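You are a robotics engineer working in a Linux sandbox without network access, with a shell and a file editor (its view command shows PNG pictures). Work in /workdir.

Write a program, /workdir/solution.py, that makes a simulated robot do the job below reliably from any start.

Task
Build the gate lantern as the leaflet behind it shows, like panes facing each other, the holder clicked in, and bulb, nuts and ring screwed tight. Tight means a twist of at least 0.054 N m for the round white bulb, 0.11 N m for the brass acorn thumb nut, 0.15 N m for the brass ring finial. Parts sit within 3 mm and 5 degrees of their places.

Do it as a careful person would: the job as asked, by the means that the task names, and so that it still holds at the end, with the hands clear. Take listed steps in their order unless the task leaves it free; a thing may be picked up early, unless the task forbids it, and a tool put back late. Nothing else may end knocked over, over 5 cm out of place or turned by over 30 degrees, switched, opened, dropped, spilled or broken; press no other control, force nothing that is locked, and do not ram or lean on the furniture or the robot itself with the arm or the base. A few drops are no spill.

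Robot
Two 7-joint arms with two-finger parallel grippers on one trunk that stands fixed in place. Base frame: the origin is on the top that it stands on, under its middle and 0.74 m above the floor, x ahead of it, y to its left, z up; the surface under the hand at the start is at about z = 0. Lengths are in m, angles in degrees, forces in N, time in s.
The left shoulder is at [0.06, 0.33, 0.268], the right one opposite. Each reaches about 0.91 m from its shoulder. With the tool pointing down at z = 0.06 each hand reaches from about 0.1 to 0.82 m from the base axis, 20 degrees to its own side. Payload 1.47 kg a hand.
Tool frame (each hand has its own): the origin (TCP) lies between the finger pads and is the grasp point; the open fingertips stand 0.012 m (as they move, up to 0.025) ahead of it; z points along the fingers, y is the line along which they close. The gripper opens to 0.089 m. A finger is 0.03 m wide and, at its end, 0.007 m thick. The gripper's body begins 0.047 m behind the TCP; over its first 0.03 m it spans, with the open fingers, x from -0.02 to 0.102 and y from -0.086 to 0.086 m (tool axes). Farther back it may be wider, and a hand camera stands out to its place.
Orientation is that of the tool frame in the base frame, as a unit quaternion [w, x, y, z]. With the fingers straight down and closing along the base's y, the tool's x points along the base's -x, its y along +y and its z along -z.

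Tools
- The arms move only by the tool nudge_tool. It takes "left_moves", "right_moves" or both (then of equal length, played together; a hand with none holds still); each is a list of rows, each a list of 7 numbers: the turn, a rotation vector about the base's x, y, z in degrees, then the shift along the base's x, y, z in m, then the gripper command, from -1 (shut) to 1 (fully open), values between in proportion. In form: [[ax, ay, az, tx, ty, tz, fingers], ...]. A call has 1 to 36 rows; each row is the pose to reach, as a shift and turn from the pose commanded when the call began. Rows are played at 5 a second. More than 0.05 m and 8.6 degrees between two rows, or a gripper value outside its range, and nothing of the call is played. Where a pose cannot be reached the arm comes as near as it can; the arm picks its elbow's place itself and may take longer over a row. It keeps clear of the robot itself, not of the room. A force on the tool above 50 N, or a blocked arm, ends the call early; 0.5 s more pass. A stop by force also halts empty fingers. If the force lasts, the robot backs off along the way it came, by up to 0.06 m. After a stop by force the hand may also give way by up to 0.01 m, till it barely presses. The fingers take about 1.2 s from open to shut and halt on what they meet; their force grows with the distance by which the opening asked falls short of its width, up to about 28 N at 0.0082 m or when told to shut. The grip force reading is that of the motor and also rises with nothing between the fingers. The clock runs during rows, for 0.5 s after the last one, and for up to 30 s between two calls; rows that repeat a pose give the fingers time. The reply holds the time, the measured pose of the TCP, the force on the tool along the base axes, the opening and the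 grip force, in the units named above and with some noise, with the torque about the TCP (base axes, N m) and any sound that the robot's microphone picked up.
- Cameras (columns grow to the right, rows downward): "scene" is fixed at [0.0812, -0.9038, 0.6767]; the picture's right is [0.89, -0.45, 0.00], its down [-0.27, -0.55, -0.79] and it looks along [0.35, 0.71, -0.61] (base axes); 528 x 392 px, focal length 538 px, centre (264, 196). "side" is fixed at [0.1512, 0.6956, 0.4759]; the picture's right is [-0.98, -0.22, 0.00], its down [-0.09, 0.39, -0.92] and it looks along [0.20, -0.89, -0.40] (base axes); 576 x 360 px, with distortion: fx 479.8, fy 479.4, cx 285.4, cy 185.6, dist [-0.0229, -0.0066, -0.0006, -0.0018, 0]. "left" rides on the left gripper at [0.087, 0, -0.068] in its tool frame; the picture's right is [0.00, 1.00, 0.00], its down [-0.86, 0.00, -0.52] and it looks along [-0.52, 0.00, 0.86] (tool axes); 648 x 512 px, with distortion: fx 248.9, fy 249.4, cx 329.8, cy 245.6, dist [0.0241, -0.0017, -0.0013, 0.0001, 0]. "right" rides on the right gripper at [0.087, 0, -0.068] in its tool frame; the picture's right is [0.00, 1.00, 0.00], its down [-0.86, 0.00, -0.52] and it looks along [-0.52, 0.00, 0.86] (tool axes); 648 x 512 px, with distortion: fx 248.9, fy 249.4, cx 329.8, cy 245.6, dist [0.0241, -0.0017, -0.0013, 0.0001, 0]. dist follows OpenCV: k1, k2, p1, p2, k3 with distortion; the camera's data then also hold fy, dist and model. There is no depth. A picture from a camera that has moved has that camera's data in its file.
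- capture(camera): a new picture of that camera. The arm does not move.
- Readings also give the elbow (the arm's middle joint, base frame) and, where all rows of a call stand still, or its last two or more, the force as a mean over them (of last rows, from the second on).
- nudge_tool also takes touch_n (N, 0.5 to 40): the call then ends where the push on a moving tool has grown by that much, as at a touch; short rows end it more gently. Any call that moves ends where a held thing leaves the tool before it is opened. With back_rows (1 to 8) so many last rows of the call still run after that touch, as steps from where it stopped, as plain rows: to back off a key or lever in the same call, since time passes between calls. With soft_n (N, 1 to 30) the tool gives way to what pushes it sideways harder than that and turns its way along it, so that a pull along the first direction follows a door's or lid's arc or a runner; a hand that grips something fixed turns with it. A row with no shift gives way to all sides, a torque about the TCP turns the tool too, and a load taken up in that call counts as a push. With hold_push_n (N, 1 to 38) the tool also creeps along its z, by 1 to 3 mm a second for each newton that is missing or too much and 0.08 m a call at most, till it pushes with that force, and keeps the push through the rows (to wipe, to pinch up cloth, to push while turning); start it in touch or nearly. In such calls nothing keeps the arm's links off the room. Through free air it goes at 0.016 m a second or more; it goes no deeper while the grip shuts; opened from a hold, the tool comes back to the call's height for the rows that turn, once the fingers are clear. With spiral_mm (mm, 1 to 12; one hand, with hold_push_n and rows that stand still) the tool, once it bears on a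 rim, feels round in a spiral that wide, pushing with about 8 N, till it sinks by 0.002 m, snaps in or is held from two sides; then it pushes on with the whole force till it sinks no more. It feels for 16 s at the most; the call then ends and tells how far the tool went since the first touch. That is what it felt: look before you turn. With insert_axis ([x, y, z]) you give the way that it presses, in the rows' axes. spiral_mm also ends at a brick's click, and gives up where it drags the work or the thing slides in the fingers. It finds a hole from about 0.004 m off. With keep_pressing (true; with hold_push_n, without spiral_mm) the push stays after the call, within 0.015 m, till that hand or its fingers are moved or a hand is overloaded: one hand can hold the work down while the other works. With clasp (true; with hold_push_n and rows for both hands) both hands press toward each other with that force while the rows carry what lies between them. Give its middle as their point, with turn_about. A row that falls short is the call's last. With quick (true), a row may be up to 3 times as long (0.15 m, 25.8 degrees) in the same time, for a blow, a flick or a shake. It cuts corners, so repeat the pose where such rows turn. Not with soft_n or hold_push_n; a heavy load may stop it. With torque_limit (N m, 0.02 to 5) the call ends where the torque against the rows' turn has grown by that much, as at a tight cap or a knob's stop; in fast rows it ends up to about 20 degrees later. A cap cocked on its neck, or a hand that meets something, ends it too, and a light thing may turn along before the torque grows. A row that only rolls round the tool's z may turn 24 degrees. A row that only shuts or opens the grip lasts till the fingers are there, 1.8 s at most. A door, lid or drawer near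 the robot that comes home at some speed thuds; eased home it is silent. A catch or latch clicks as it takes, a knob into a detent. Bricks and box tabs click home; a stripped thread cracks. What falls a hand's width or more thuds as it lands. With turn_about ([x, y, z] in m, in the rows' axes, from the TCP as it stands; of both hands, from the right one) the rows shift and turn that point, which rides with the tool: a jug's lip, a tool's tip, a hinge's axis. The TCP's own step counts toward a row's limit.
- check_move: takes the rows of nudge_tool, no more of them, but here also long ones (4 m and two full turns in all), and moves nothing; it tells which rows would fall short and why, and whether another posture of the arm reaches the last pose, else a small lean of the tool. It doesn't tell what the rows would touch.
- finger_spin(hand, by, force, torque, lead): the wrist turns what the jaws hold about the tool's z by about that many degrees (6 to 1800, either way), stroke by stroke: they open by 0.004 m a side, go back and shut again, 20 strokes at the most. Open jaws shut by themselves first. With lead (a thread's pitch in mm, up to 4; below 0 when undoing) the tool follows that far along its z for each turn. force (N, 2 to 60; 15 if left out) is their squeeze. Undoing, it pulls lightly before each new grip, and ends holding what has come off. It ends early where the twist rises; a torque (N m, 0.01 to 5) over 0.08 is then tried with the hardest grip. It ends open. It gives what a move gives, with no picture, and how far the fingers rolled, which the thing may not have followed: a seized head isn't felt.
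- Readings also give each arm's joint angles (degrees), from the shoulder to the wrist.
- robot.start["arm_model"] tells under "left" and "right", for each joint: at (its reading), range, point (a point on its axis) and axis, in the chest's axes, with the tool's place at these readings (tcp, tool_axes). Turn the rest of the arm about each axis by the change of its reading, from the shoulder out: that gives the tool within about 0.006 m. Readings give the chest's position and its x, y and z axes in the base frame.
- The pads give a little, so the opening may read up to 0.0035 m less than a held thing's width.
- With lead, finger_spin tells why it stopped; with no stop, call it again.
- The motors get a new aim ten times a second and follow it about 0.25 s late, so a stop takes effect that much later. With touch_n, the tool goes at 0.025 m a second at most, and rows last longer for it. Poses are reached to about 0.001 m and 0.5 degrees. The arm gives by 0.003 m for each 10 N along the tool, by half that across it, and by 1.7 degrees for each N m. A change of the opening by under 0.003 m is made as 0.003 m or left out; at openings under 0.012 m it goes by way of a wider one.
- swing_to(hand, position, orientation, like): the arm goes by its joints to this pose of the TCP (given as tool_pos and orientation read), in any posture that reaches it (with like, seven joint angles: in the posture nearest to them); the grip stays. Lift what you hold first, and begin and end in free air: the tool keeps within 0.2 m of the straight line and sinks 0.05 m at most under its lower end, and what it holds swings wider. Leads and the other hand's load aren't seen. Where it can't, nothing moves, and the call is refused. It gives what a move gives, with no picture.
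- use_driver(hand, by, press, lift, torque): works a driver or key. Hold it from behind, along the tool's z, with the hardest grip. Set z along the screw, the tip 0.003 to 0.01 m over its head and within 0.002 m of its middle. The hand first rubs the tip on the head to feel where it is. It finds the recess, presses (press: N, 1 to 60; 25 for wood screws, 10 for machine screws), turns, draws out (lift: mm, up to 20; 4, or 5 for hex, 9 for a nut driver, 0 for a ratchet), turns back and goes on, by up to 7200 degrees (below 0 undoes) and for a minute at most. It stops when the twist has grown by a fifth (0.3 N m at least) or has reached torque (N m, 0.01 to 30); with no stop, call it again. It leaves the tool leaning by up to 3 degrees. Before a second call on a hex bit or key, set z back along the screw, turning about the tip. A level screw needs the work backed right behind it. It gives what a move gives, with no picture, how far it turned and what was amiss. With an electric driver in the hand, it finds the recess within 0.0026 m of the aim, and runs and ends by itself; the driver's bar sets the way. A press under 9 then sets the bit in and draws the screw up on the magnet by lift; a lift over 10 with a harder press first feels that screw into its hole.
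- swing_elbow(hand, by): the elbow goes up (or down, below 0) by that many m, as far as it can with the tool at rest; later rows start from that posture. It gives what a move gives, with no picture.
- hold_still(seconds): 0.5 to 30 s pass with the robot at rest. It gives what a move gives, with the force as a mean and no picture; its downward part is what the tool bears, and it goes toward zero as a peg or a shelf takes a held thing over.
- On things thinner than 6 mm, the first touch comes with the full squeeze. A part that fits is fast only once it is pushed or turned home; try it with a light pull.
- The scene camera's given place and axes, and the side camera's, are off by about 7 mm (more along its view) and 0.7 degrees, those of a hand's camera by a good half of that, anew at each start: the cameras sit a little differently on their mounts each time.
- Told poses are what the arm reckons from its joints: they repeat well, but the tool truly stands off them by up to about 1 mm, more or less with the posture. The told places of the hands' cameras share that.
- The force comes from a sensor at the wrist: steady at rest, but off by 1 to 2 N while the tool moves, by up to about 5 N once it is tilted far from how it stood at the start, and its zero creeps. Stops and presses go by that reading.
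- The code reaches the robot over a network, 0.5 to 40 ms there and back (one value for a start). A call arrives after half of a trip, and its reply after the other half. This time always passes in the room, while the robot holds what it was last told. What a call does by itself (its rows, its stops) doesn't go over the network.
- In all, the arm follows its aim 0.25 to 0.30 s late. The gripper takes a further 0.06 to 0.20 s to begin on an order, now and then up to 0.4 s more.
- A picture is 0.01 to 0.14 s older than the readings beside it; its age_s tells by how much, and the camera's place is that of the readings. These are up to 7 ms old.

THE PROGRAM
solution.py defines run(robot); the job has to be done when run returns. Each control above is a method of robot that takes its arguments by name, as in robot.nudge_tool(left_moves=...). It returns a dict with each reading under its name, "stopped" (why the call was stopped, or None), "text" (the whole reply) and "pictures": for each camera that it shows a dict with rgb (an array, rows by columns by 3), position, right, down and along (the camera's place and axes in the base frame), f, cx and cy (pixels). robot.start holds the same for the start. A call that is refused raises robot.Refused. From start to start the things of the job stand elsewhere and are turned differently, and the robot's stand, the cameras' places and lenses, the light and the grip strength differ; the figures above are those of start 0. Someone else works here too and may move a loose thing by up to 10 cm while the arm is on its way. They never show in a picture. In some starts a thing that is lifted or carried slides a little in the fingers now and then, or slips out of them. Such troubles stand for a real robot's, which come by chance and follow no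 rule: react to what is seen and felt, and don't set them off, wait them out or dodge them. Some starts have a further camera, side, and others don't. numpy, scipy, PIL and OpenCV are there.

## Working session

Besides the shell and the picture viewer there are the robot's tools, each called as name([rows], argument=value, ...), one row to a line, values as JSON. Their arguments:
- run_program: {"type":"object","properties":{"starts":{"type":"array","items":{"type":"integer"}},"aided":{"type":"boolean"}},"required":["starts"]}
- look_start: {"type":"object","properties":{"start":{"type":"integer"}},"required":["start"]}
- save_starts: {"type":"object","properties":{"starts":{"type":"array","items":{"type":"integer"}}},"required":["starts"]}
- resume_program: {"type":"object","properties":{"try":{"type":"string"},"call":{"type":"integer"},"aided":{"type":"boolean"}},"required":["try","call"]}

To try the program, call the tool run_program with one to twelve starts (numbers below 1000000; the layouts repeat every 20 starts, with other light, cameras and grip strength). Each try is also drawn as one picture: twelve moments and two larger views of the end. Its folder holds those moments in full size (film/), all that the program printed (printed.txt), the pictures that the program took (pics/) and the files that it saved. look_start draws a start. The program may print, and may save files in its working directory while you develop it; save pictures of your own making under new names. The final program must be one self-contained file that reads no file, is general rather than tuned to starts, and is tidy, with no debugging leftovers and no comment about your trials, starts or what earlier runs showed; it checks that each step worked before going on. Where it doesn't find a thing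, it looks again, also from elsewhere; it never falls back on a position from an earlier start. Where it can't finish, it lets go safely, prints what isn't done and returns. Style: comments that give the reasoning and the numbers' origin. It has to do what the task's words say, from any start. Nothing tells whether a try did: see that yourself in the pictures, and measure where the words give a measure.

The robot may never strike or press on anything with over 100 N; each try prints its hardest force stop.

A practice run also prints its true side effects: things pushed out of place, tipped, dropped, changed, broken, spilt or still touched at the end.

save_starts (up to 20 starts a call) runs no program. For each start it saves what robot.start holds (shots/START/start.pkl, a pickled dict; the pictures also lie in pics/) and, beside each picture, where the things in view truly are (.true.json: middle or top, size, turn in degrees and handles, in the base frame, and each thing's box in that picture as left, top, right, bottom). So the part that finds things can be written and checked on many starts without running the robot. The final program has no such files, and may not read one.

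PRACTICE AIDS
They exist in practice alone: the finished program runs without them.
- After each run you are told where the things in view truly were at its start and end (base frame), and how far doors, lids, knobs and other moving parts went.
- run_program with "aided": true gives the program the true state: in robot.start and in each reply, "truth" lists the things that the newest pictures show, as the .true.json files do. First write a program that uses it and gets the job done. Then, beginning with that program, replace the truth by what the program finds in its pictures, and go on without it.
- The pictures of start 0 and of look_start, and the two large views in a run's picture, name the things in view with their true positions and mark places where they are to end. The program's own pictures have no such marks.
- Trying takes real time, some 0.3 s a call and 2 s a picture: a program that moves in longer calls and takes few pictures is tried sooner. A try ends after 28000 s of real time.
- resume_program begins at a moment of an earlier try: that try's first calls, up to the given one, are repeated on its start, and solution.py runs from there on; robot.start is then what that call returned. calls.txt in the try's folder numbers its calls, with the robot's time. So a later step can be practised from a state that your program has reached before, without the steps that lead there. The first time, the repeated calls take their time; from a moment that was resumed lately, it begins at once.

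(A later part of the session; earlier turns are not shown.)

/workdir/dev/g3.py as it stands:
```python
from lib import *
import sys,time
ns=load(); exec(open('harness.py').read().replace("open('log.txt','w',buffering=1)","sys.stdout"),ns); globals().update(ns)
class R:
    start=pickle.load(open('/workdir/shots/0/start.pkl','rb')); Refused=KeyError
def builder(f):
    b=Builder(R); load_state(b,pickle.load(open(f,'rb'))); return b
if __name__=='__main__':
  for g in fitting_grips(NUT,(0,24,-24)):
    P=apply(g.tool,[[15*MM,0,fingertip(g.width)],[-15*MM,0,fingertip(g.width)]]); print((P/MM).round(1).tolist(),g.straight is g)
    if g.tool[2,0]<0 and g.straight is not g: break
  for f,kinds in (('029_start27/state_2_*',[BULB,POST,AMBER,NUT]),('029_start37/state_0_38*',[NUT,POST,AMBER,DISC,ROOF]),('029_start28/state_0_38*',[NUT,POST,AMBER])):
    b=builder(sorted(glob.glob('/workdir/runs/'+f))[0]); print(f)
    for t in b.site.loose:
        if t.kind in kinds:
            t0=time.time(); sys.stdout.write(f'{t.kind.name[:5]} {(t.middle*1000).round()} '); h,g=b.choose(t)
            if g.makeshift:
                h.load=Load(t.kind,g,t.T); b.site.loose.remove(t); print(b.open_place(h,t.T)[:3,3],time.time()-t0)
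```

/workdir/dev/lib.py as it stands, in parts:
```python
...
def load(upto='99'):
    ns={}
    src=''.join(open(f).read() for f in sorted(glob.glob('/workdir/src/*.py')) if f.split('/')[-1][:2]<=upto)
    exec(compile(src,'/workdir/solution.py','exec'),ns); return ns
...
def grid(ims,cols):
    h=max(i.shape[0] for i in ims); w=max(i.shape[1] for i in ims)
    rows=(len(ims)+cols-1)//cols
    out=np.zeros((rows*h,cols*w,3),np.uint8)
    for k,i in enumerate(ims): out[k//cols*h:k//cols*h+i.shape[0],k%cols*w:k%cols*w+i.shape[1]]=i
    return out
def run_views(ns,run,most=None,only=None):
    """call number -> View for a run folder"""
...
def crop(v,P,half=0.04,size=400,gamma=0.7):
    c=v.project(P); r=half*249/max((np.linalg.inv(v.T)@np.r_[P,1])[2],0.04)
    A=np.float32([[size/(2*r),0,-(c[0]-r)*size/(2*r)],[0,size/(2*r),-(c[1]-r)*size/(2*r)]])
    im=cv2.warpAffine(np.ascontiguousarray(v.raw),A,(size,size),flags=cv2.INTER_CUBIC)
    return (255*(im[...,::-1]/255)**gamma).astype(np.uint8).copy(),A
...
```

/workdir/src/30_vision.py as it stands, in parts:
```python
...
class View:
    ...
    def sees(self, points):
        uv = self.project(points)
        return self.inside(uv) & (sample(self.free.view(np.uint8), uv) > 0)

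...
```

run_program(starts=[34,35,43,46], aided=true)

```text
start 34: the program ran to its end; ended at 557 s after 225 calls; force stops 0; side effects: none; picture: runs/034_start34/film.png
truly, at the start (base frame, m): silver cone reflector middle [0.335, 0.18, 0.032], turned -90.0 degrees; grooved corner post middle [0.255, 0.255, 0.06], turned -90.0 degrees; amber pane middle [0.255, 0.345, 0.056], turned -90.0 degrees; grooved corner post middle [0.325, 0.255, 0.06], turned -90.0 degrees; opal pane middle [0.325, 0.345, 0.056], turned -90.0 degrees; grooved corner post middle [0.395, 0.255, 0.06], turned -90.0 degrees; amber pane middle [0.395, 0.345, 0.056], turned -90.0 degrees; grooved corner post middle [0.465, 0.255, 0.06], turned -90.0 degrees; opal pane middle [0.465, 0.345, 0.056], turned -90.0 degrees; square top frame middle [0.345, -0.12, 0.031], turned -90.0 degrees; copper lantern roof middle [0.47, -0.12, 0.047], turned -90.0 degrees; black rain disc middle [0.34, -0.245, 0.027], turned -90.0 degrees; ivory lamp holder middle [0.255, 0.17, 0.035], turned -90.0 degrees; round white bulb middle [0.415, 0.175, 0.049], turned -90.0 degrees; brass acorn thumb nut middle [0.245, -0.08, 0.021], turned -90.0 degrees; brass acorn thumb nut middle [0.245, -0.135, 0.021], turned -90.0 degrees
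truly, at the end (base frame, m): silver cone reflector middle [0.335, 0.18, 0.032], turned -90.0 degrees; grooved corner post middle [0.255, 0.255, 0.06], turned -90.0 degrees; amber pane middle [0.255, 0.345, 0.056], turned -90.0 degrees; grooved corner post middle [0.325, 0.255, 0.06], turned -90.0 degrees; opal pane middle [0.325, 0.345, 0.056], turned -90.0 degrees; grooved corner post middle [0.196, 0.03, 0.009], turned 1.0 degrees; amber pane middle [0.25, 0.55, 0.044], turned -180.0 degrees; grooved corner post middle [0.465, 0.255, 0.06], turned -90.0 degrees; opal pane middle [0.465, 0.345, 0.056], turned -90.0 degrees; square top frame middle [0.345, -0.12, 0.031], turned -90.0 degrees; copper lantern roof middle [0.47, -0.12, 0.047], turned -90.0 degrees; black rain disc middle [0.34, -0.245, 0.027], turned -90.0 degrees; ivory lamp holder middle [0.255, 0.17, 0.035], turned -90.0 degrees; round white bulb middle [0.415, 0.175, 0.049], turned -90.0 degrees; brass acorn thumb nut middle [0.245, -0.08, 0.021], turned -90.0 degrees; brass acorn thumb nut middle [0.245, -0.135, 0.021], turned -90.0 degrees
Trouble in test the nut is not where it was
Trouble in test the nut is not where it was
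dropped post [0.251 0.065 0.012]
dropped amber pane [0.481 0.045 0.012]
[('post', [0.198, 0.031, 0.009], 90, 0.67), ('amber pane', [0.507, 0.016, 0.014], 97, 0.73), ('nut', [0.244, -0.19, 0.02], 0, 0.72), ('nut', [0.286, -0.234, 0.02], 0, 0.71), ('nut', [0.246, -0.079, 0.021], 0, 0.7), ('nut', [0.245, -0.135, 0.021], 0, 0.68)]
Trouble there is no way to take hold of the post
Trouble there is no way to take hold of the post
Trouble the fingers did not close on the amber pane
mended amber pane

start 35: the program ran to its end; ended at 312 s after 136 calls; force stops 0; side effects: none; picture: runs/034_start35/film.png
truly, at the start (base frame, m): silver cone reflector middle [0.285, 0.13, 0.032], turned -90.0 degrees; grooved corner post middle [0.205, 0.205, 0.06], turned -90.0 degrees; amber pane middle [0.205, 0.295, 0.056], turned -90.0 degrees; grooved corner post middle [0.275, 0.205, 0.06], turned -90.0 degrees; opal pane middle [0.275, 0.295, 0.056], turned -90.0 degrees; grooved corner post middle [0.345, 0.205, 0.06], turned -90.0 degrees; amber pane middle [0.345, 0.295, 0.056], turned -90.0 degrees; grooved corner post middle [0.415, 0.205, 0.06], turned -90.0 degrees; opal pane middle [0.415, 0.295, 0.056], turned -90.0 degrees; square top frame middle [0.295, -0.17, 0.031], turned -90.0 degrees; copper lantern roof middle [0.42, -0.17, 0.047], turned -90.0 degrees; black rain disc middle [0.29, -0.295, 0.027], turned -90.0 degrees; ivory lamp holder middle [0.205, 0.12, 0.035], turned -90.0 degrees; round white bulb middle [0.365, 0.125, 0.049], turned -90.0 degrees; brass acorn thumb nut middle [0.195, -0.13, 0.021], turned -90.0 degrees; brass acorn thumb nut middle [0.195, -0.185, 0.021], turned -90.0 degrees
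truly, at the end (base frame, m): silver cone reflector middle [0.285, 0.13, 0.032], turned -90.0 degrees; grooved corner post middle [0.347, 0.041, 0.078], turned 90.0 degrees; amber pane middle [0.205, 0.295, 0.056], turned -90.0 degrees; grooved corner post middle [0.275, 0.205, 0.06], turned -90.0 degrees; opal pane middle [0.202, 0.17, 0.029], turned 87.0 degrees; grooved corner post middle [0.345, 0.205, 0.06], turned -90.0 degrees; amber pane middle [0.345, 0.295, 0.056], turned -90.0 degrees; grooved corner post middle [0.415, 0.205, 0.06], turned -90.0 degrees; opal pane middle [0.415, 0.295, 0.056], turned -90.0 degrees; square top frame middle [0.295, -0.17, 0.031], turned -90.0 degrees; copper lantern roof middle [0.42, -0.17, 0.047], turned -90.0 degrees; black rain disc middle [0.29, -0.295, 0.027], turned -90.0 degrees; ivory lamp holder middle [0.205, 0.12, 0.035], turned -90.0 degrees; round white bulb middle [0.365, 0.125, 0.049], turned -90.0 degrees; brass acorn thumb nut middle [0.195, -0.13, 0.021], turned -90.0 degrees; brass acorn thumb nut middle [0.434, -0.029, 0.021], turned -119.0 degrees
dropped nut [ 0.411 -0.035  0.012]
dropped nut [ 0.321 -0.255  0.012]
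dropped post [ 0.431 -0.065  0.012]
dropped opal pane [0.241 0.155 0.012]
[('post', [0.408, -0.039, 0.021], 90, 0.56), ('nut', [0.195, -0.129, 0.02], 0, 0.76), ('nut', [0.194, -0.239, 0.021], 0, 0.7), ('nut', [0.435, -0.028, 0.02], 0, 0.5), ('nut', [0.343, -0.25, 0.021], 0, 0.45)]
mended post

start 43: the program ran to its end; ended at 589 s after 271 calls; force stops 0; side effects: none; picture: runs/034_start43/film.png
truly, at the start (base frame, m): silver cone reflector middle [0.487, -0.117, 0.032], turned 151.0 degrees; grooved corner post middle [0.255, 0.055, 0.06], turned -90.0 degrees; amber pane middle [0.255, 0.145, 0.056], turned -90.0 degrees; grooved corner post middle [0.325, 0.055, 0.06], turned -90.0 degrees; opal pane middle [0.325, 0.145, 0.056], turned -90.0 degrees; grooved corner post middle [0.395, 0.055, 0.06], turned -90.0 degrees; amber pane middle [0.395, 0.145, 0.056], turned -90.0 degrees; grooved corner post middle [0.465, 0.055, 0.06], turned -90.0 degrees; opal pane middle [0.465, 0.145, 0.056], turned -90.0 degrees; square top frame middle [0.345, -0.32, 0.031], turned -90.0 degrees; copper lantern roof middle [0.47, -0.32, 0.047], turned -90.0 degrees; black rain disc middle [0.34, -0.445, 0.027], turned -90.0 degrees; ivory lamp holder middle [0.255, -0.03, 0.035], turned -90.0 degrees; round white bulb middle [0.415, -0.025, 0.049], turned -90.0 degrees; brass acorn thumb nut middle [0.237, -0.26, 0.021], turned -147.0 degrees; brass acorn thumb nut middle [0.245, -0.335, 0.021], turned -90.0 degrees
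truly, at the end (base frame, m): silver cone reflector middle [0.487, -0.117, 0.032], turned 151.0 degrees; grooved corner post middle [0.255, 0.055, 0.06], turned -90.0 degrees; amber pane middle [0.255, 0.145, 0.056], turned -90.0 degrees; grooved corner post middle [0.325, 0.055, 0.06], turned -90.0 degrees; opal pane middle [0.325, 0.145, 0.056], turned -90.0 degrees; grooved corner post middle [0.395, 0.055, 0.06], turned -90.0 degrees; amber pane middle [0.357, -0.056, 0.056], turned -10.0 degrees; grooved corner post middle [0.396, -0.109, 0.078], turned 0.0 degrees; opal pane middle [0.465, 0.145, 0.056], turned -90.0 degrees; square top frame middle [0.345, -0.32, 0.031], turned -90.0 degrees; copper lantern roof middle [0.47, -0.32, 0.047], turned -90.0 degrees; black rain disc middle [0.34, -0.445, 0.027], turned -90.0 degrees; ivory lamp holder middle [0.255, -0.03, 0.035], turned -90.0 degrees; round white bulb middle [0.415, -0.025, 0.049], turned -90.0 degrees; brass acorn thumb nut middle [0.237, -0.26, 0.021], turned -147.0 degrees; brass acorn thumb nut middle [0.482, -0.458, 0.021], turned -132.0 degrees
dropped nut [ 0.289 -0.475  0.012]
dropped nut [ 0.409 -0.415  0.012]
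dropped post [ 0.339 -0.035  0.012]
dropped amber pane [ 0.299 -0.045  0.012]
[('post', [0.332, 0.47, 0.009], 90, 0.56), ('nut', [0.235, -0.26, 0.021], 0, 0.78), ('nut', [0.232, -0.442, 0.021], 0, 0.72), ('nut', [0.465, -0.444, 0.02], 90, 0.7)]
Trouble the nut cannot be taken the right way
Trouble-DROP nut tool [ 0.469 -0.445  0.183] foot z 0.162
Trouble the nut slipped out of the fingers
mended post

start 46: the program crashed; ended at 467 s after 188 calls; force stops 0; side effects: none; picture: runs/034_start46/film.png
truly, at the start (base frame, m): silver cone reflector middle [0.347, 0.015, 0.032], turned 178.0 degrees; grooved corner post middle [0.255, 0.105, 0.06], turned -90.0 degrees; amber pane middle [0.255, 0.195, 0.056], turned -90.0 degrees; grooved corner post middle [0.325, 0.105, 0.06], turned -90.0 degrees; opal pane middle [0.325, 0.195, 0.056], turned -90.0 degrees; grooved corner post middle [0.395, 0.105, 0.06], turned -90.0 degrees; amber pane middle [0.395, 0.195, 0.056], turned -90.0 degrees; grooved corner post middle [0.465, 0.105, 0.06], turned -90.0 degrees; opal pane middle [0.465, 0.195, 0.056], turned -90.0 degrees; square top frame middle [0.345, -0.27, 0.031], turned -90.0 degrees; copper lantern roof middle [0.47, -0.27, 0.047], turned -90.0 degrees; black rain disc middle [0.34, -0.395, 0.027], turned -90.0 degrees; ivory lamp holder middle [0.241, 0.013, 0.025], turned 148.0 degrees; round white bulb middle [0.408, -0.013, 0.028], turned -133.0 degrees; brass acorn thumb nut middle [0.245, -0.23, 0.021], turned -90.0 degrees; brass acorn thumb nut middle [0.245, -0.285, 0.021], turned -90.0 degrees
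truly, at the end (base frame, m): silver cone reflector middle [0.347, 0.015, 0.032], turned 178.0 degrees; grooved corner post middle [0.255, 0.105, 0.06], turned -90.0 degrees; amber pane middle [0.255, 0.195, 0.056], turned -90.0 degrees; grooved corner post middle [0.325, 0.105, 0.06], turned -90.0 degrees; opal pane middle [0.325, 0.195, 0.056], turned -90.0 degrees; grooved corner post middle [0.395, 0.105, 0.06], turned -90.0 degrees; amber pane middle [0.512, 0.0, 0.027], turned -3.0 degrees; grooved corner post middle [0.479, 0.055, 0.021], turned -162.0 degrees; opal pane middle [0.465, 0.195, 0.056], turned -90.0 degrees; square top frame middle [0.345, -0.27, 0.031], turned -90.0 degrees; copper lantern roof middle [0.47, -0.27, 0.047], turned -90.0 degrees; black rain disc middle [0.34, -0.395, 0.027], turned -90.0 degrees; ivory lamp holder middle [0.241, 0.013, 0.025], turned 148.0 degrees; round white bulb middle [0.408, -0.013, 0.028], turned -133.0 degrees; brass acorn thumb nut middle [0.245, -0.23, 0.021], turned -90.0 degrees; brass acorn thumb nut middle [0.494, -0.37, 0.021], turned -44.0 degrees
dropped nut [ 0.49  -0.364  0.012]
dropped nut [ 0.47  -0.394  0.012]
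dropped post [0.49  0.026 0.012]
dropped amber pane [ 0.48  -0.014  0.012]
[('post', [0.448, 0.349, 0.009], 90, 0.35), ('amber pane', [0.515, -0.002, 0.026], 75, 0.38), ('nut', [0.243, -0.229, 0.021], 0, 0.8), ('nut', [0.243, -0.394, 0.021], 0, 0.76), ('nut', [0.505, -0.351, 0.02], 0, 0.67), ('nut', [0.49, -0.372, 0.021], 0, 0.55)]
Trouble the post is not where it was
Trouble the post is not where it was
Trouble the fingers did not close on the amber pane
Traceback (most recent call last):
  File "solution.py", line 1767, in run
    if not mend(kind): break
           ~~~~^^^^^^
  File "solution.py", line 1757, in mend
    hand=b.fetch(lying[0]); b.sight_load(hand,hand.look())
  File "solution.py", line 1322, in fetch
    hand = self.take_hold(thing)
  File "solution.py", line 1308, in take_hold
    self.close_on(hand, Load(thing.kind, grip, thing.T))
    ~~~~~~~~~~~~~^^^^^^^^^^^^^^^^^^^^^^^^^^^^^^^^^^^^^^^
  File "solution.py", line 1315, in close_on
    raise Trouble(f'the fingers did not close on the {load.kind.name}')
<run_path>.Trouble: the fingers did not close on the amber pane

During handling of the above exception, another exception occurred:

Traceback (most recent call last):
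  File "solution.py", line 1769, in run
    _print('Trouble',e); b.clear_hands(); b.look_again()
                         ~~~~~~~~~~~~~^^
  File "solution.py", line 1619, in clear_hands
    hand.go(backed(hand.aim, 0.03), step=0.01)
    ~~~~~~~^^^^^^^^^^^^^^^^^^^^^^^^^^^^^^^^^^^
  File "solution.py", line 899, in go
    raise Trouble(f'the {self.name} hand did not get to {goals[-1][:3, 3].round(3)}: {stop}')
<run_path>.Trouble: the left hand did not get to [0.531 0.008 0.066]: None
```

```bash
cd /workdir; grep -n "STATE x" runs/034_start43/log.txt; sed -n '/STATE x/,$p' runs/034_start43/log.txt | cut -c1-250 | head -90
```

```text
127:STATE x_109 at call 109
STATE x_109 at call 109
  grip right 6.0 3.0 0.06 makeshift 76 12 [-21.3  -0.    8.3] [-0.  0. -1.] [ 0.   -1.   -0.05]
   [110] t=255.1 nudge r 18  p=[464.7, -444.4, 65.5] F=[-0.3, 0.2, -0.7] Mz=0.01 w=48.9/0.0 j=[7, 8, -23, 138, 6, 35, -80] ez=0.55 
   [111] capture right
  seen [1.  0.7 0. ] [-0.  -0.  -1.1] 0.58
  grip right 6.0 3.0 0.06 makeshift 76 12 [-21.3   0.    8.4] [ 0.  0. -1.] [ 0.   -1.   -0.03]
   [112] t=256.7 nudge r 3  p=[467.0, -442.6, 63.2] F=[0.2, -0.1, -0.1] Mz=0.0 w=28.8/0.0 j=[7, 8, -22, 138, 5, 34, -79] ez=0.55 
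   [113] t=258.3 nudge r 5 {'touch_n': 4.0} p=[467.4, -443.0, 41.9] F=[-0.3, 0.1, 0.1] Mz=0.0 w=28.8/0.1 j=[6, 12, -21, 139, 8, 31, -81] ez=0.55 
   [114] t=259.6 nudge r 1  p=[467.4, -443.0, 41.8] F=[-0.2, 0.1, -0.1] Mz=0.0 w=17.1/27.9 j=[7, 12, -21, 139, 8, 30, -81] ez=0.55 
   [115] t=260.9 nudge r 4  p=[467.3, -442.6, 72.0] F=[0.0, -0.2, -0.4] Mz=0.0 w=17.1/27.9 j=[7, 7, -22, 138, 4, 36, -78] ez=0.55 
   [116] t=263.3 nudge r 9  p=[470.2, -445.2, 77.5] F=[-0.3, 0.1, -1.1] Mz=0.0 w=17.1/27.8 j=[6, 7, -22, 137, 4, 36, -78] ez=0.55 
   [117] t=267.0 nudge r 19 {'touch_n': 3} p=[470.5, -445.1, 41.5] F=[0.2, 0.0, -0.2] Mz=0.0 w=17.1/27.7 j=[5, 12, -20, 138, 8, 30, -81] ez=0.54 stopped in row 16: TOUCH
   [118] t=268.1 nudge r 1  p=[470.5, -445.1, 41.4] F=[0.3, 0.3, -0.5] Mz=0.0 w=29.7/0.0 j=[5, 12, -20, 138, 8, 30, -81] ez=0.54 
   [119] t=269.4 nudge r 4  p=[470.2, -445.1, 71.0] F=[0.1, 0.1, -0.5] Mz=0.0 w=29.7/0.1 j=[6, 8, -21, 138, 4, 35, -79] ez=0.55 
  grip right 6.0 3.0 0.06 makeshift 76 12 [-21.3   0.    8.4] [ 0.  0. -1.] [ 0.   -1.   -0.03]
   [120] t=272.1 nudge r 9  p=[469.2, -445.4, 65.7] F=[-0.1, 0.2, -0.3] Mz=0.01 w=49.5/0.2 j=[5, 8, -21, 138, 6, 34, -80] ez=0.55 
   [121] capture right
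  seen [ 1.  -0.2 -0. ] [-0.  -0.  -2.2] 0.62
  grip right 6.0 3.0 0.06 makeshift 76 12 [-21.3   0.    8.5] [ 0. -0. -1.] [ 0.   -1.    0.01]
   [122] t=273.7 nudge r 3  p=[470.7, -444.8, 64.1] F=[0.2, 0.1, -0.2] Mz=0.0 w=29.7/0.2 j=[6, 9, -21, 138, 5, 34, -79] ez=0.55 
   [123] t=275.2 nudge r 5 {'touch_n': 4.0} p=[471.0, -444.9, 42.5] F=[0.1, -0.1, -0.3] Mz=0.01 w=29.7/0.0 j=[5, 12, -20, 138, 7, 30, -81] ez=0.54 
   [124] t=276.5 nudge r 1  p=[471.1, -445.0, 42.2] F=[0.2, -0.3, 0.1] Mz=0.0 w=17.1/27.7 j=[5, 12, -20, 138, 8, 31, -81] ez=0.54 
   [125] t=277.9 nudge r 4  p=[470.8, -445.4, 72.2] F=[0.2, 0.0, -0.6] Mz=0.0 w=17.1/28.0 j=[6, 8, -21, 137, 4, 36, -79] ez=0.55 
   [126] t=280.2 nudge r 9  p=[469.4, -445.5, 76.9] F=[0.1, 0.5, -0.7] Mz=0.01 w=17.1/28.1 j=[5, 7, -20, 137, 3, 36, -78] ez=0.55 
   [127] t=283.8 nudge r 19 {'touch_n': 3} p=[469.4, -445.6, 42.3] F=[0.2, 0.3, -0.1] Mz=0.0 w=17.1/27.7 j=[4, 12, -19, 138, 7, 31, -81] ez=0.54 stopped in row 15: TOUCH
   [128] t=284.9 nudge r 1  p=[469.4, -445.6, 42.2] F=[0.1, 0.4, -0.2] Mz=0.0 w=29.7/0.1 j=[4, 12, -19, 138, 7, 31, -81] ez=0.54 
   [129] t=286.0 nudge r 3  p=[469.4, -445.3, 72.4] F=[0.0, 0.4, -0.5] Mz=0.0 w=29.7/0.0 j=[5, 7, -20, 138, 4, 36, -78] ez=0.55 
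  grip right 6.0 3.0 0.06 makeshift 76 12 [-21.3   0.    8.5] [ 0. -0. -1.] [ 0.   -1.    0.01]
   [130] t=288.8 nudge r 9  p=[469.6, -445.3, 65.7] F=[0.2, -0.1, -0.5] Mz=0.01 w=49.5/0.0 j=[4, 8, -20, 138, 5, 35, -80] ez=0.55 
   [131] capture right
  seen [-0.  -0.2 -0. ] [ 0.   0.  -0.1] 0.62
  grip right 6.0 3.0 0.07 makeshift 76 12 [-21.3   0.    8.5] [ 0.  0. -1.] [ 0.   -1.    0.01]
   [132] t=290.4 nudge r 3  p=[469.4, -445.8, 63.6] F=[0.1, 0.3, -0.2] Mz=0.0 w=29.7/0.0 j=[4, 9, -20, 138, 4, 35, -79] ez=0.55 
   [133] t=292.0 nudge r 5 {'touch_n': 4.0} p=[469.5, -445.6, 42.2] F=[-0.2, 0.3, -0.3] Mz=0.0 w=29.7/0.1 j=[3, 12, -19, 138, 7, 31, -81] ez=0.54 
   [134] t=293.1 nudge r 1  p=[469.0, -445.6, 42.5] F=[0.0, 0.3, -0.3] Mz=0.0 w=17.1/28.5 j=[4, 12, -19, 138, 7, 31, -81] ez=0.54 
   [135] t=294.4 nudge r 4  p=[469.5, -445.7, 71.7] F=[0.1, 0.4, -0.9] Mz=0.0 w=17.1/28.6 j=[4, 7, -20, 138, 4, 36, -78] ez=0.55 
   [136] t=296.8 nudge r 9  p=[469.8, -445.8, 77.7] F=[0.7, 0.0, -0.3] Mz=0.01 w=17.1/27.6 j=[4, 7, -19, 137, 3, 36, -78] ez=0.55 
   [137] t=300.5 nudge r 19 {'touch_n': 3} p=[469.1, -445.3, 42.2] F=[-0.1, 0.0, 0.0] Mz=0.01 w=17.1/28.4 j=[3, 12, -18, 138, 6, 31, -80] ez=0.54 stopped in row 16: TOUCH
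   [138] t=301.6 nudge r 1  p=[469.1, -445.4, 42.1] F=[0.2, 0.0, -0.3] Mz=0.01 w=29.7/0.0 j=[3, 12, -18, 138, 6, 31, -80] ez=0.54 
   [139] t=302.8 nudge r 3  p=[469.3, -445.1, 71.7] F=[0.4, 0.1, -0.2] Mz=0.0 w=29.7/0.0 j=[3, 7, -19, 138, 4, 36, -78] ez=0.55 
  grip right 6.0 3.0 0.06 makeshift 76 12 [-21.3   0.    8.5] [ 0.  0. -1.] [ 0.   -1.    0.01]
   [140] t=305.5 nudge r 9  p=[469.5, -446.2, 66.1] F=[0.2, 0.3, -0.2] Mz=0.0 w=49.5/0.1 j=[3, 8, -18, 138, 5, 35, -80] ez=0.55 
   [141] capture right
  seen [-0.  -0.3  0. ] [-0.  -0.   0.3] 0.61
  grip right 6.0 3.0 0.07 makeshift 76 12 [-21.3   0.    8.5] [ 0. -0. -1.] [ 0. -1.  0.]
   [142] t=307.1 nudge r 3  p=[469.5, -444.8, 63.1] F=[0.3, 0.0, 0.0] Mz=0.01 w=29.7/0.2 j=[3, 9, -18, 138, 4, 34, -79] ez=0.55 
   [143] t=308.6 nudge r 5 {'touch_n': 4.0} p=[469.6, -445.2, 41.4] F=[-0.2, 0.3, -0.3] Mz=0.0 w=29.7/0.1 j=[2, 12, -17, 138, 6, 31, -80] ez=0.54 
   [144] t=309.9 nudge r 1  p=[469.5, -445.2, 41.4] F=[0.3, 0.5, -0.1] Mz=0.0 w=17.1/28.7 j=[2, 12, -17, 138, 6, 30, -80] ez=0.54 
   [145] t=311.3 nudge r 4  p=[469.6, -445.3, 71.7] F=[0.1, 0.1, -0.6] Mz=0.01 w=17.1/28.3 j=[3, 7, -18, 137, 3, 36, -78] ez=0.55 
   [146] t=313.6 nudge r 9  p=[469.8, -445.0, 76.0] F=[0.2, 0.2, -0.2] Mz=0.0 w=17.1/27.9 j=[2, 7, -18, 137, 3, 37, -78] ez=0.55 
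   [147] t=317.3 nudge r 19 {'touch_n': 3} p=[469.3, -444.9, 41.2] F=[0.1, 0.1, 0.2] Mz=0.01 w=17.1/27.5 j=[2, 12, -17, 138, 6, 31, -80] ez=0.54 stopped in row 16: TOUCH
   [148] t=318.2 nudge r 1  p=[469.3, -444.9, 41.2] F=[0.2, -0.1, -0.4] Mz=0.01 w=29.7/0.0 j=[2, 12, -17, 138, 6, 31, -80] ez=0.54 
   [149] t=319.4 nudge r 3  p=[469.7, -445.0, 71.1] F=[-0.1, 0.4, 0.0] Mz=0.0 w=29.7/0.0 j=[2, 7, -18, 138, 3, 36, -78] ez=0.55 
  grip right 6.0 3.0 0.06 makeshift 76 12 [-21.3   0.    8.5] [ 0. -0. -1.] [ 0. -1.  0.]
   [150] t=322.1 nudge r 9  p=[469.6, -444.8, 65.7] F=[0.1, 0.1, 0.0] Mz=0.0 w=49.5/0.1 j=[2, 8, -17, 138, 5, 35, -80] ez=0.55 
   [151] capture right
  seen [-0.4  0.1  0. ] [-0. -0. -0.] 0.61
  grip right 6.0 3.0 0.06 makeshift 76 12 [-21.3   0.    8.5] [ 0. -0. -1.] [ 0. -1.  0.]
   [152] t=323.7 nudge r 3  p=[469.0, -445.9, 63.4] F=[0.1, 0.2, -0.4] Mz=0.0 w=29.7/0.0 j=[2, 8, -17, 138, 4, 34, -78] ez=0.55 
   [153] t=325.3 nudge r 5 {'touch_n': 4.0} p=[468.8, -445.4, 42.2] F=[-0.1, 0.0, -0.3] Mz=0.0 w=29.7/0.2 j=[1, 12, -16, 138, 6, 30, -80] ez=0.55 
   [154] t=326.6 nudge r 1  p=[468.8, -445.4, 42.1] F=[-0.2, 0.3, -0.3] Mz=0.0 w=17.1/27.6 j=[1, 12, -16, 138, 6, 30, -80] ez=0.55 
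   [155] t=327.9 nudge r 4  p=[469.0, -445.4, 72.2] F=[0.4, 0.2, -0.5] Mz=-0.01 w=17.1/27.8 j=[2, 7, -17, 138, 3, 35, -78] ez=0.55 
   [156] t=330.3 nudge r 9  p=[469.4, -445.6, 77.4] F=[0.3, 0.3, -0.6] Mz=0.0 w=17.1/28.0 j=[1, 6, -17, 138, 3, 36, -78] ez=0.55 
   [157] t=333.9 nudge r 19 {'touch_n': 3} p=[469.4, -445.6, 42.2] F=[-0.1, 0.2, 0.3] Mz=0.0 w=17.1/27.5 j=[1, 12, -16, 138, 6, 30, -80] ez=0.55 stopped in row 15: TOUCH
   [158] t=335.0 nudge r 1  p=[469.4, -445.6, 42.1] F=[-0.1, 0.2, 0.0] Mz=0.0 w=29.7/0.1 j=[1, 12, -16, 138, 6, 30, -80] ez=0.55 
   [159] t=336.1 nudge r 3  p=[469.2, -445.5, 72.9] F=[0.1, 0.4, -0.6] Mz=0.0 w=29.7/0.1 j=[1, 7, -17, 138, 3, 35, -78] ez=0.55 
   [160] t=337.1 nudge r 1  p=[469.1, -445.5, 71.7] F=[0.0, 0.4, -0.5] Mz=0.0 w=37.5/0.0 j=[1, 7, -17, 138, 3, 35, -78] ez=0.55 
   [161] t=338.2 nudge r 3  p=[469.1, -445.4, 102.5] F=[0.2, 0.3, -0.7] Mz=-0.01 w=37.5/0.1 j=[1, 3, -17, 137, 1, 40, -76] ez=0.56 
   [162] t=340.9 nudge r 11  p=[300.2, -470.3, 299.4] F=[0.3, 0.7, -0.2] Mz=0.0 w=37.5/0.1 j=[-16, -41, -10, 139, -7, 81, -22] ez=0.52 
   [163] t=342.6 nudge r 3  p=[400.1, -400.0, 259.2] F=[0.3, 0.0, -0.5] Mz=-0.01 w=88.8/0.0 j=[-10, -25, -2, 136, -1, 69, -11] ez=0.55 
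   [164] capture right
   [165] t=345.5 nudge r 12  p=[250.4, -280.4, 260.9] F=[0.3, 0.7, -0.2] Mz=0.0 w=88.8/0.1 j=[20, -60, -3, 155, -3, 85, -72] ez=0.46 
   [166] capture right
   [167] t=348.5 nudge r 12  p=[400.2, -220.2, 260.6] F=[-0.2, 0.5, -0.2] Mz=0.01 w=88.8/0.1 j=[-3, -24, 18, 134, 8, 69, 11] ez=0.56 
   [168] capture right
   [169] t=351.5 nudge r 12  p=[450.5, -120.3, 259.8] F=[0.5, -0.1, -0.2] Mz=0.0 w=88.8/0.1 j=[11, -6, 16, 118, 2, 68, -64] ez=0.56 
   [170] capture right
   [171] t=354.4 nudge r 12  p=[399.7, -20.2, 259.8] F=[0.2, 0.8, -0.5] Mz=0.01 w=88.8/0.0 j=[14, -3, 28, 115, 2, 68, 42] ez=0.56 
   [172] capture right
   [173] t=357.3 nudge r 11  p=[300.8, -470.8, 300.6] F=[-0.1, 0.3, -0.3] Mz=0.0 w=88.8/0.0 j=[-6, -42, -17, 139, -12, 82, -18] ez=0.52 
   [174] t=359.2 nudge l 3  p=[398.6, 401.6, 261.2] F=[0.3, 0.2, -0.4] Mz=-0.01 w=88.8/0.1 j=[9, -27, -18, 136, -8, 70, -4] ez=0.55 
   [175] capture left
   [176] t=363.0 nudge l 12  p=[250.3, 279.1, 260.6] F=[0.1, 0.2, -0.1] Mz=-0.02 w=88.8/0.1 j=[35, -62, -13, 155, -11, 86, -60] ez=0.45 
   [177] capture left
   [178] t=366.1 nudge l 12  p=[399.3, 220.8, 260.2] F=[0.4, 0.5, -0.3] Mz=-0.01 w=88.8/0.2 j=[15, -23, 2, 134, 1, 69, 17] ez=0.56 
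   [179] capture left
   [180] t=369.0 nudge l 12  p=[450.2, 120.1, 261.1] F=[0.1, 0.0, -0.1] Mz=-0.01 w=88.8/0.0 j=[28, -6, 0, 118, 0, 68, -62] ez=0.56 
   [181] capture left
   [182] t=372.0 nudge l 12  p=[398.4, 20.1, 260.4] F=[0.2, 0.4, 0.1] Mz=-0.01 w=88.8/0.0 j=[30, -3, 12, 115, 0, 68, 42] ez=0.56 
   [183] capture left
```

View /workdir/runs/034_start43/film.png

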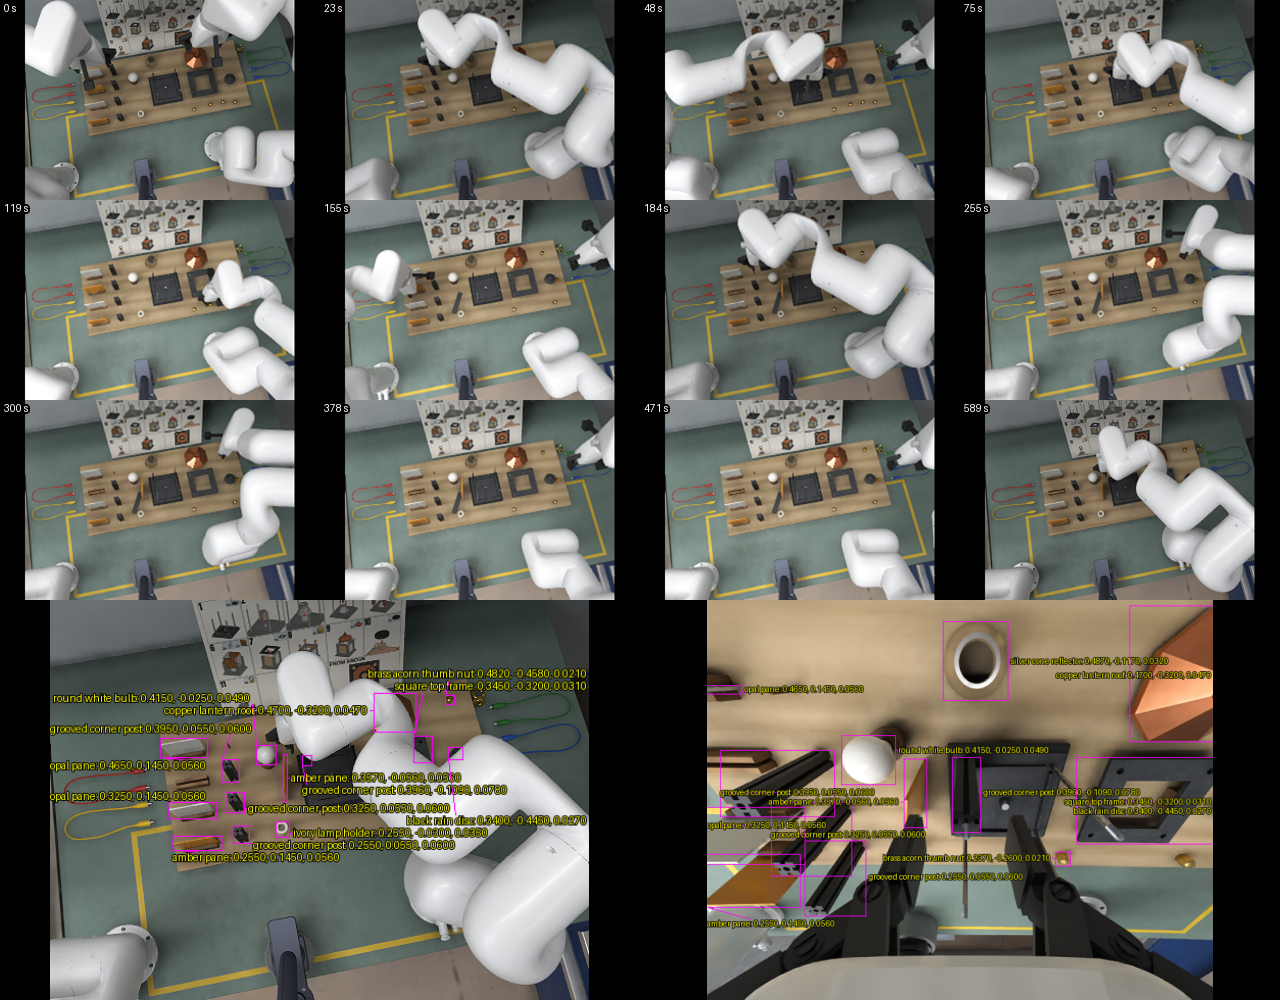

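```bash
cd /workdir; grep -h "  stock" runs/034_start43/log.txt runs/034_start46/log.txt runs/034_start35/log.txt | cut -c1-420; grep -B9 -A1 "did not close\|Traceback" runs/034_start34/log.txt | cut -c1-220; tail -22 runs/034_start46/log.txt | cut -c1-260
cd dev; cat > q7.py <<'E'
from g3 import *
from lib import grid
ims=[]
for run,pts in (('034_start43',[(0.332,0.47,0.009),(0.3,-0.04,0.02)]),('034_start46',[(0.448,0.349,0.009),(0.5,0.02,0.02)]),('034_start35',[(0.202,0.17,0.03),(0.435,-0.028,0.02)]),('034_start34',[(0.198,0.031,0.01),(0.507,0.016,0.014)])):
    st=glob.glob(f'/workdir/runs/{run}/state_x_*')[0]; n=int(st[:-4].split('_')[-1])
    L=pickle.load(open(f'/workdir/runs/{run}/looks.pkl','rb')); c=[l['n'] for l in L if l['n']<=n][-14:]
    V=list(run_views(ns,run,only=c).values())
    for p in pts:
        p=np.array(p); vs=sorted([v for v in V if v.sees(p[None])[0]],key=lambda v:np.linalg.norm(v.eye-p))[:2]
        for v in vs: ims.append(crop(v,p,0.08,300)[0])
cv2.imwrite('../v/drops.png',grid(ims,4))
E
python q7.py
```

```text
  stock [('top ', 0.67), ('roof', 0.6), ('post', 0.71), ('post', 0.65), ('post', 0.65), ('post', 0.62), ('rain', 0.7), ('ambe', 0.75), ('ambe', 0.7), ('bulb', 0.71), ('opal', 0.77), ('opal', 0.58), ('lamp', 0.61), ('refl', 0.56), ('ring', 0.45, 'lying'), ('nut', 0.66), ('nut', 0.62), ('nut', 0.61), ('nut', 0.59)]
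  stock [('top ', 0.78), ('roof', 0.66), ('post', 0.7), ('post', 0.67), ('post', 0.64), ('post', 0.56, 'lying'), ('rain', 0.73), ('ambe', 0.79), ('ambe', 0.78), ('bulb', 0.74), ('opal', 0.85), ('opal', 0.69), ('lamp', 0.67), ('refl', 0.65), ('ring', 0.48, 'lying'), ('nut', 0.78), ('nut', 0.72), ('nut', 0.7, 'lying')]
  stock [('top ', 0.78), ('roof', 0.66), ('post', 0.7), ('post', 0.66), ('post', 0.64), ('post', 0.53, 'lying'), ('rain', 0.73), ('ambe', 0.8), ('ambe', 0.78), ('bulb', 0.75), ('opal', 0.83), ('opal', 0.69), ('lamp', 0.67), ('refl', 0.63), ('ring', 0.48, 'lying'), ('nut', 0.79), ('nut', 0.76), ('nut', 0.72, 'lying')]
  stock [('top ', 0.78), ('roof', 0.66), ('post', 0.7), ('post', 0.67), ('post', 0.64), ('post', 0.52, 'lying'), ('rain', 0.74), ('ambe', 0.79), ('ambe', 0.78), ('bulb', 0.75), ('opal', 0.85), ('opal', 0.73), ('lamp', 0.67), ('refl', 0.64), ('ring', 0.48, 'lying'), ('nut', 0.77), ('nut', 0.74), ('nut', 0.63)]
  stock [('top ', 0.66), ('roof', 0.63), ('post', 0.66), ('post', 0.64), ('post', 0.63), ('post', 0.59), ('rain', 0.7), ('ambe', 0.75), ('ambe', 0.7), ('bulb', 0.48, 'lying'), ('opal', 0.77), ('opal', 0.61), ('lamp', 0.73, 'lying'), ('refl', 0.69), ('ring', 0.43, 'lying'), ('nut', 0.64), ('nut', 0.58), ('nut', 0.56), ('nut', 0.56)]
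  stock [('top ', 0.8), ('roof', 0.63), ('post', 0.68), ('post', 0.66), ('post', 0.64), ('post', 0.35, 'lying'), ('rain', 0.8), ('ambe', 0.8), ('ambe', 0.38, 'lying'), ('bulb', 0.75, 'lying'), ('opal', 0.75), ('opal', 0.69), ('lamp', 0.71, 'lying'), ('refl', 0.71), ('ring', 0.54, 'lying'), ('nut', 0.8), ('nut', 0.76), ('nut', 0.67), ('nut', 0.55)]
  stock [('top ', 0.79), ('roof', 0.64), ('post', 0.67), ('post', 0.67), ('post', 0.64), ('post', 0.37, 'lying'), ('rain', 0.8), ('ambe', 0.8), ('ambe', 0.47, 'lying'), ('bulb', 0.76, 'lying'), ('opal', 0.76), ('opal', 0.68), ('lamp', 0.71, 'lying'), ('refl', 0.71), ('ring', 0.53, 'lying'), ('nut', 0.79), ('nut', 0.76), ('nut', 0.67), ('nut', 0.53)]
  stock [('top ', 0.79), ('roof', 0.63), ('post', 0.67), ('post', 0.67), ('post', 0.65), ('post', 0.36, 'lying'), ('rain', 0.8), ('ambe', 0.81), ('ambe', 0.47, 'lying'), ('bulb', 0.74, 'lying'), ('opal', 0.77), ('opal', 0.7), ('lamp', 0.72, 'lying'), ('refl', 0.71), ('ring', 0.56, 'lying'), ('nut', 0.78), ('nut', 0.77), ('nut', 0.66), ('nut', 0.52)]
  stock [('top ', 0.76), ('roof', 0.63), ('post', 0.7), ('post', 0.68), ('post', 0.67), ('post', 0.61), ('rain', 0.77), ('ambe', 0.73), ('ambe', 0.65), ('bulb', 0.71), ('opal', 0.68), ('opal', 0.64), ('lamp', 0.57), ('refl', 0.7), ('ring', 0.57, 'lying'), ('nut', 0.76), ('nut', 0.74), ('nut', 0.68), ('nut', 0.68)]
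  stock [('top ', 0.76), ('roof', 0.63), ('post', 0.69), ('post', 0.69), ('post', 0.64), ('post', 0.56, 'lying'), ('rain', 0.78), ('ambe', 0.74), ('ambe', 0.7), ('bulb', 0.73), ('opal', 0.7), ('opal', 0.56), ('refl', 0.73), ('ring', 0.56, 'lying'), ('nut', 0.76), ('nut', 0.7), ('nut', 0.5), ('nut', 0.45)]
   [172] t=405.1 nudge l 11  p=[299.3, 470.0, 300.1] F=[0.1, -0.2, 0.4] Mz=-0.01 w=88.8/0.0 j=[0, -44, -22, 139, -15, 83, -14] ez=0.51 
   [173] t=408.2 nudge r 13  p=[350.5, -104.1, 189.5] F=[0.5, 0.4, -0.4] Mz=0.0 w=88.8/0.2 j=[-40, -49, 66, 137, 46, 75, 98] ez=0.48 
   [174] capture right
   [175] t=411.2 nudge r 12  p=[350.6, -104.7, 189.3] F=[0.6, 0.1, -0.4] Mz=0.0 w=88.8/0.1 j=[-24, -32, 56, 139, 30, 63, 20] ez=0.53 
   [176] capture right
   [177] t=414.1 nudge r 12  p=[351.0, -104.7, 189.1] F=[0.5, 0.3, -0.5] Mz=0.0 w=88.8/0.1 j=[-7, -23, 42, 140, 18, 58, -60] ez=0.55 
   [178] capture right
   [179] t=417.1 nudge r 12  p=[350.2, -104.4, 189.1] F=[0.3, 0.3, -0.5] Mz=0.0 w=88.8/0.1 j=[9, -19, 27, 141, 10, 56, -144] ez=0.56 
   [180] capture right
  on guide lamp holder [ 1.9 -2.1 12.9] 1.8 0.11
  stock [('top ', 0.79), ('roof', 0.63), ('post', 0.67), ('post', 0.67), ('post', 0.65), ('post', 0.36, 'lying'), ('rain', 0.8), ('ambe', 0.81), ('ambe', 0.47, 'lying'), ('bulb', 0.74, 'lying'), ('opal', 0.77), ('opal', 0.7), ('lamp', 0.72, 'lying'), ('refl', 
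  grip left 3.6 2.9 0.93  -147 10 [-11.2  -0.4  42.7] [-0.26  0.01 -0.97] [0.06 0.   1.  ]
   [181] t=452.1 nudge r 22  p=[299.8, -469.8, 301.2] F=[0.3, 0.4, -0.6] Mz=0.0 w=88.8/0.0 j=[-51, -42, 14, 139, 10, 82, -41] ez=0.52 
   [182] t=458.8 nudge l 30  p=[524.2, 8.6, 52.0] F=[0.1, -0.1, 0.5] Mz=-0.01 w=88.8/0.0 j=[38, 40, -8, 88, 14, 66, -158] ez=0.46 
   [183] capture left
  seen [ 1.9 -0.2  0.3] [ 0.9 -0.9 -0.7] 0.48
  grip left 2.1 3.0 0.94  -148 10 [-11.2  -0.6  42.5] [-0.26  0.01 -0.97] [0.05 0.   1.  ]
   [184] t=461.4 nudge l 3  p=[525.1, 8.6, 50.9] F=[0.0, 0.1, 0.7] Mz=0.01 w=88.8/0.1 j=[38, 40, -8, 88, 14, 65, -158] ez=0.46 
   [185] t=462.8 nudge l 4 {'touch_n': 4.0} p=[521.0, 8.7, 34.1] F=[0.2, -0.1, 1.1] Mz=-0.01 w=88.8/0.0 j=[38, 41, -7, 90, 14, 63, -158] ez=0.45 
   [186] t=463.9 nudge l 1  p=[523.0, 8.0, 37.8] F=[1.0, 0.1, 5.2] Mz=0.03 w=72.1/5.1 j=[38, 41, -8, 90, 14, 63, -158] ez=0.46 
   [187] t=465.5 nudge l 1  p=[523.5, 8.3, 37.7] F=[-0.2, 0.0, 0.8] Mz=0.0 w=80.4/0.1 j=[38, 41, -7, 90, 14, 62, -158] ez=0.46 
   [188] t=466.6 nudge l 3  p=[528.3, 8.6, 63.1] F=[-0.3, 0.3, 0.6] Mz=0.0 w=80.4/0.0 j=[37, 40, -7, 87, 12, 67, -158] ez=0.46 
```

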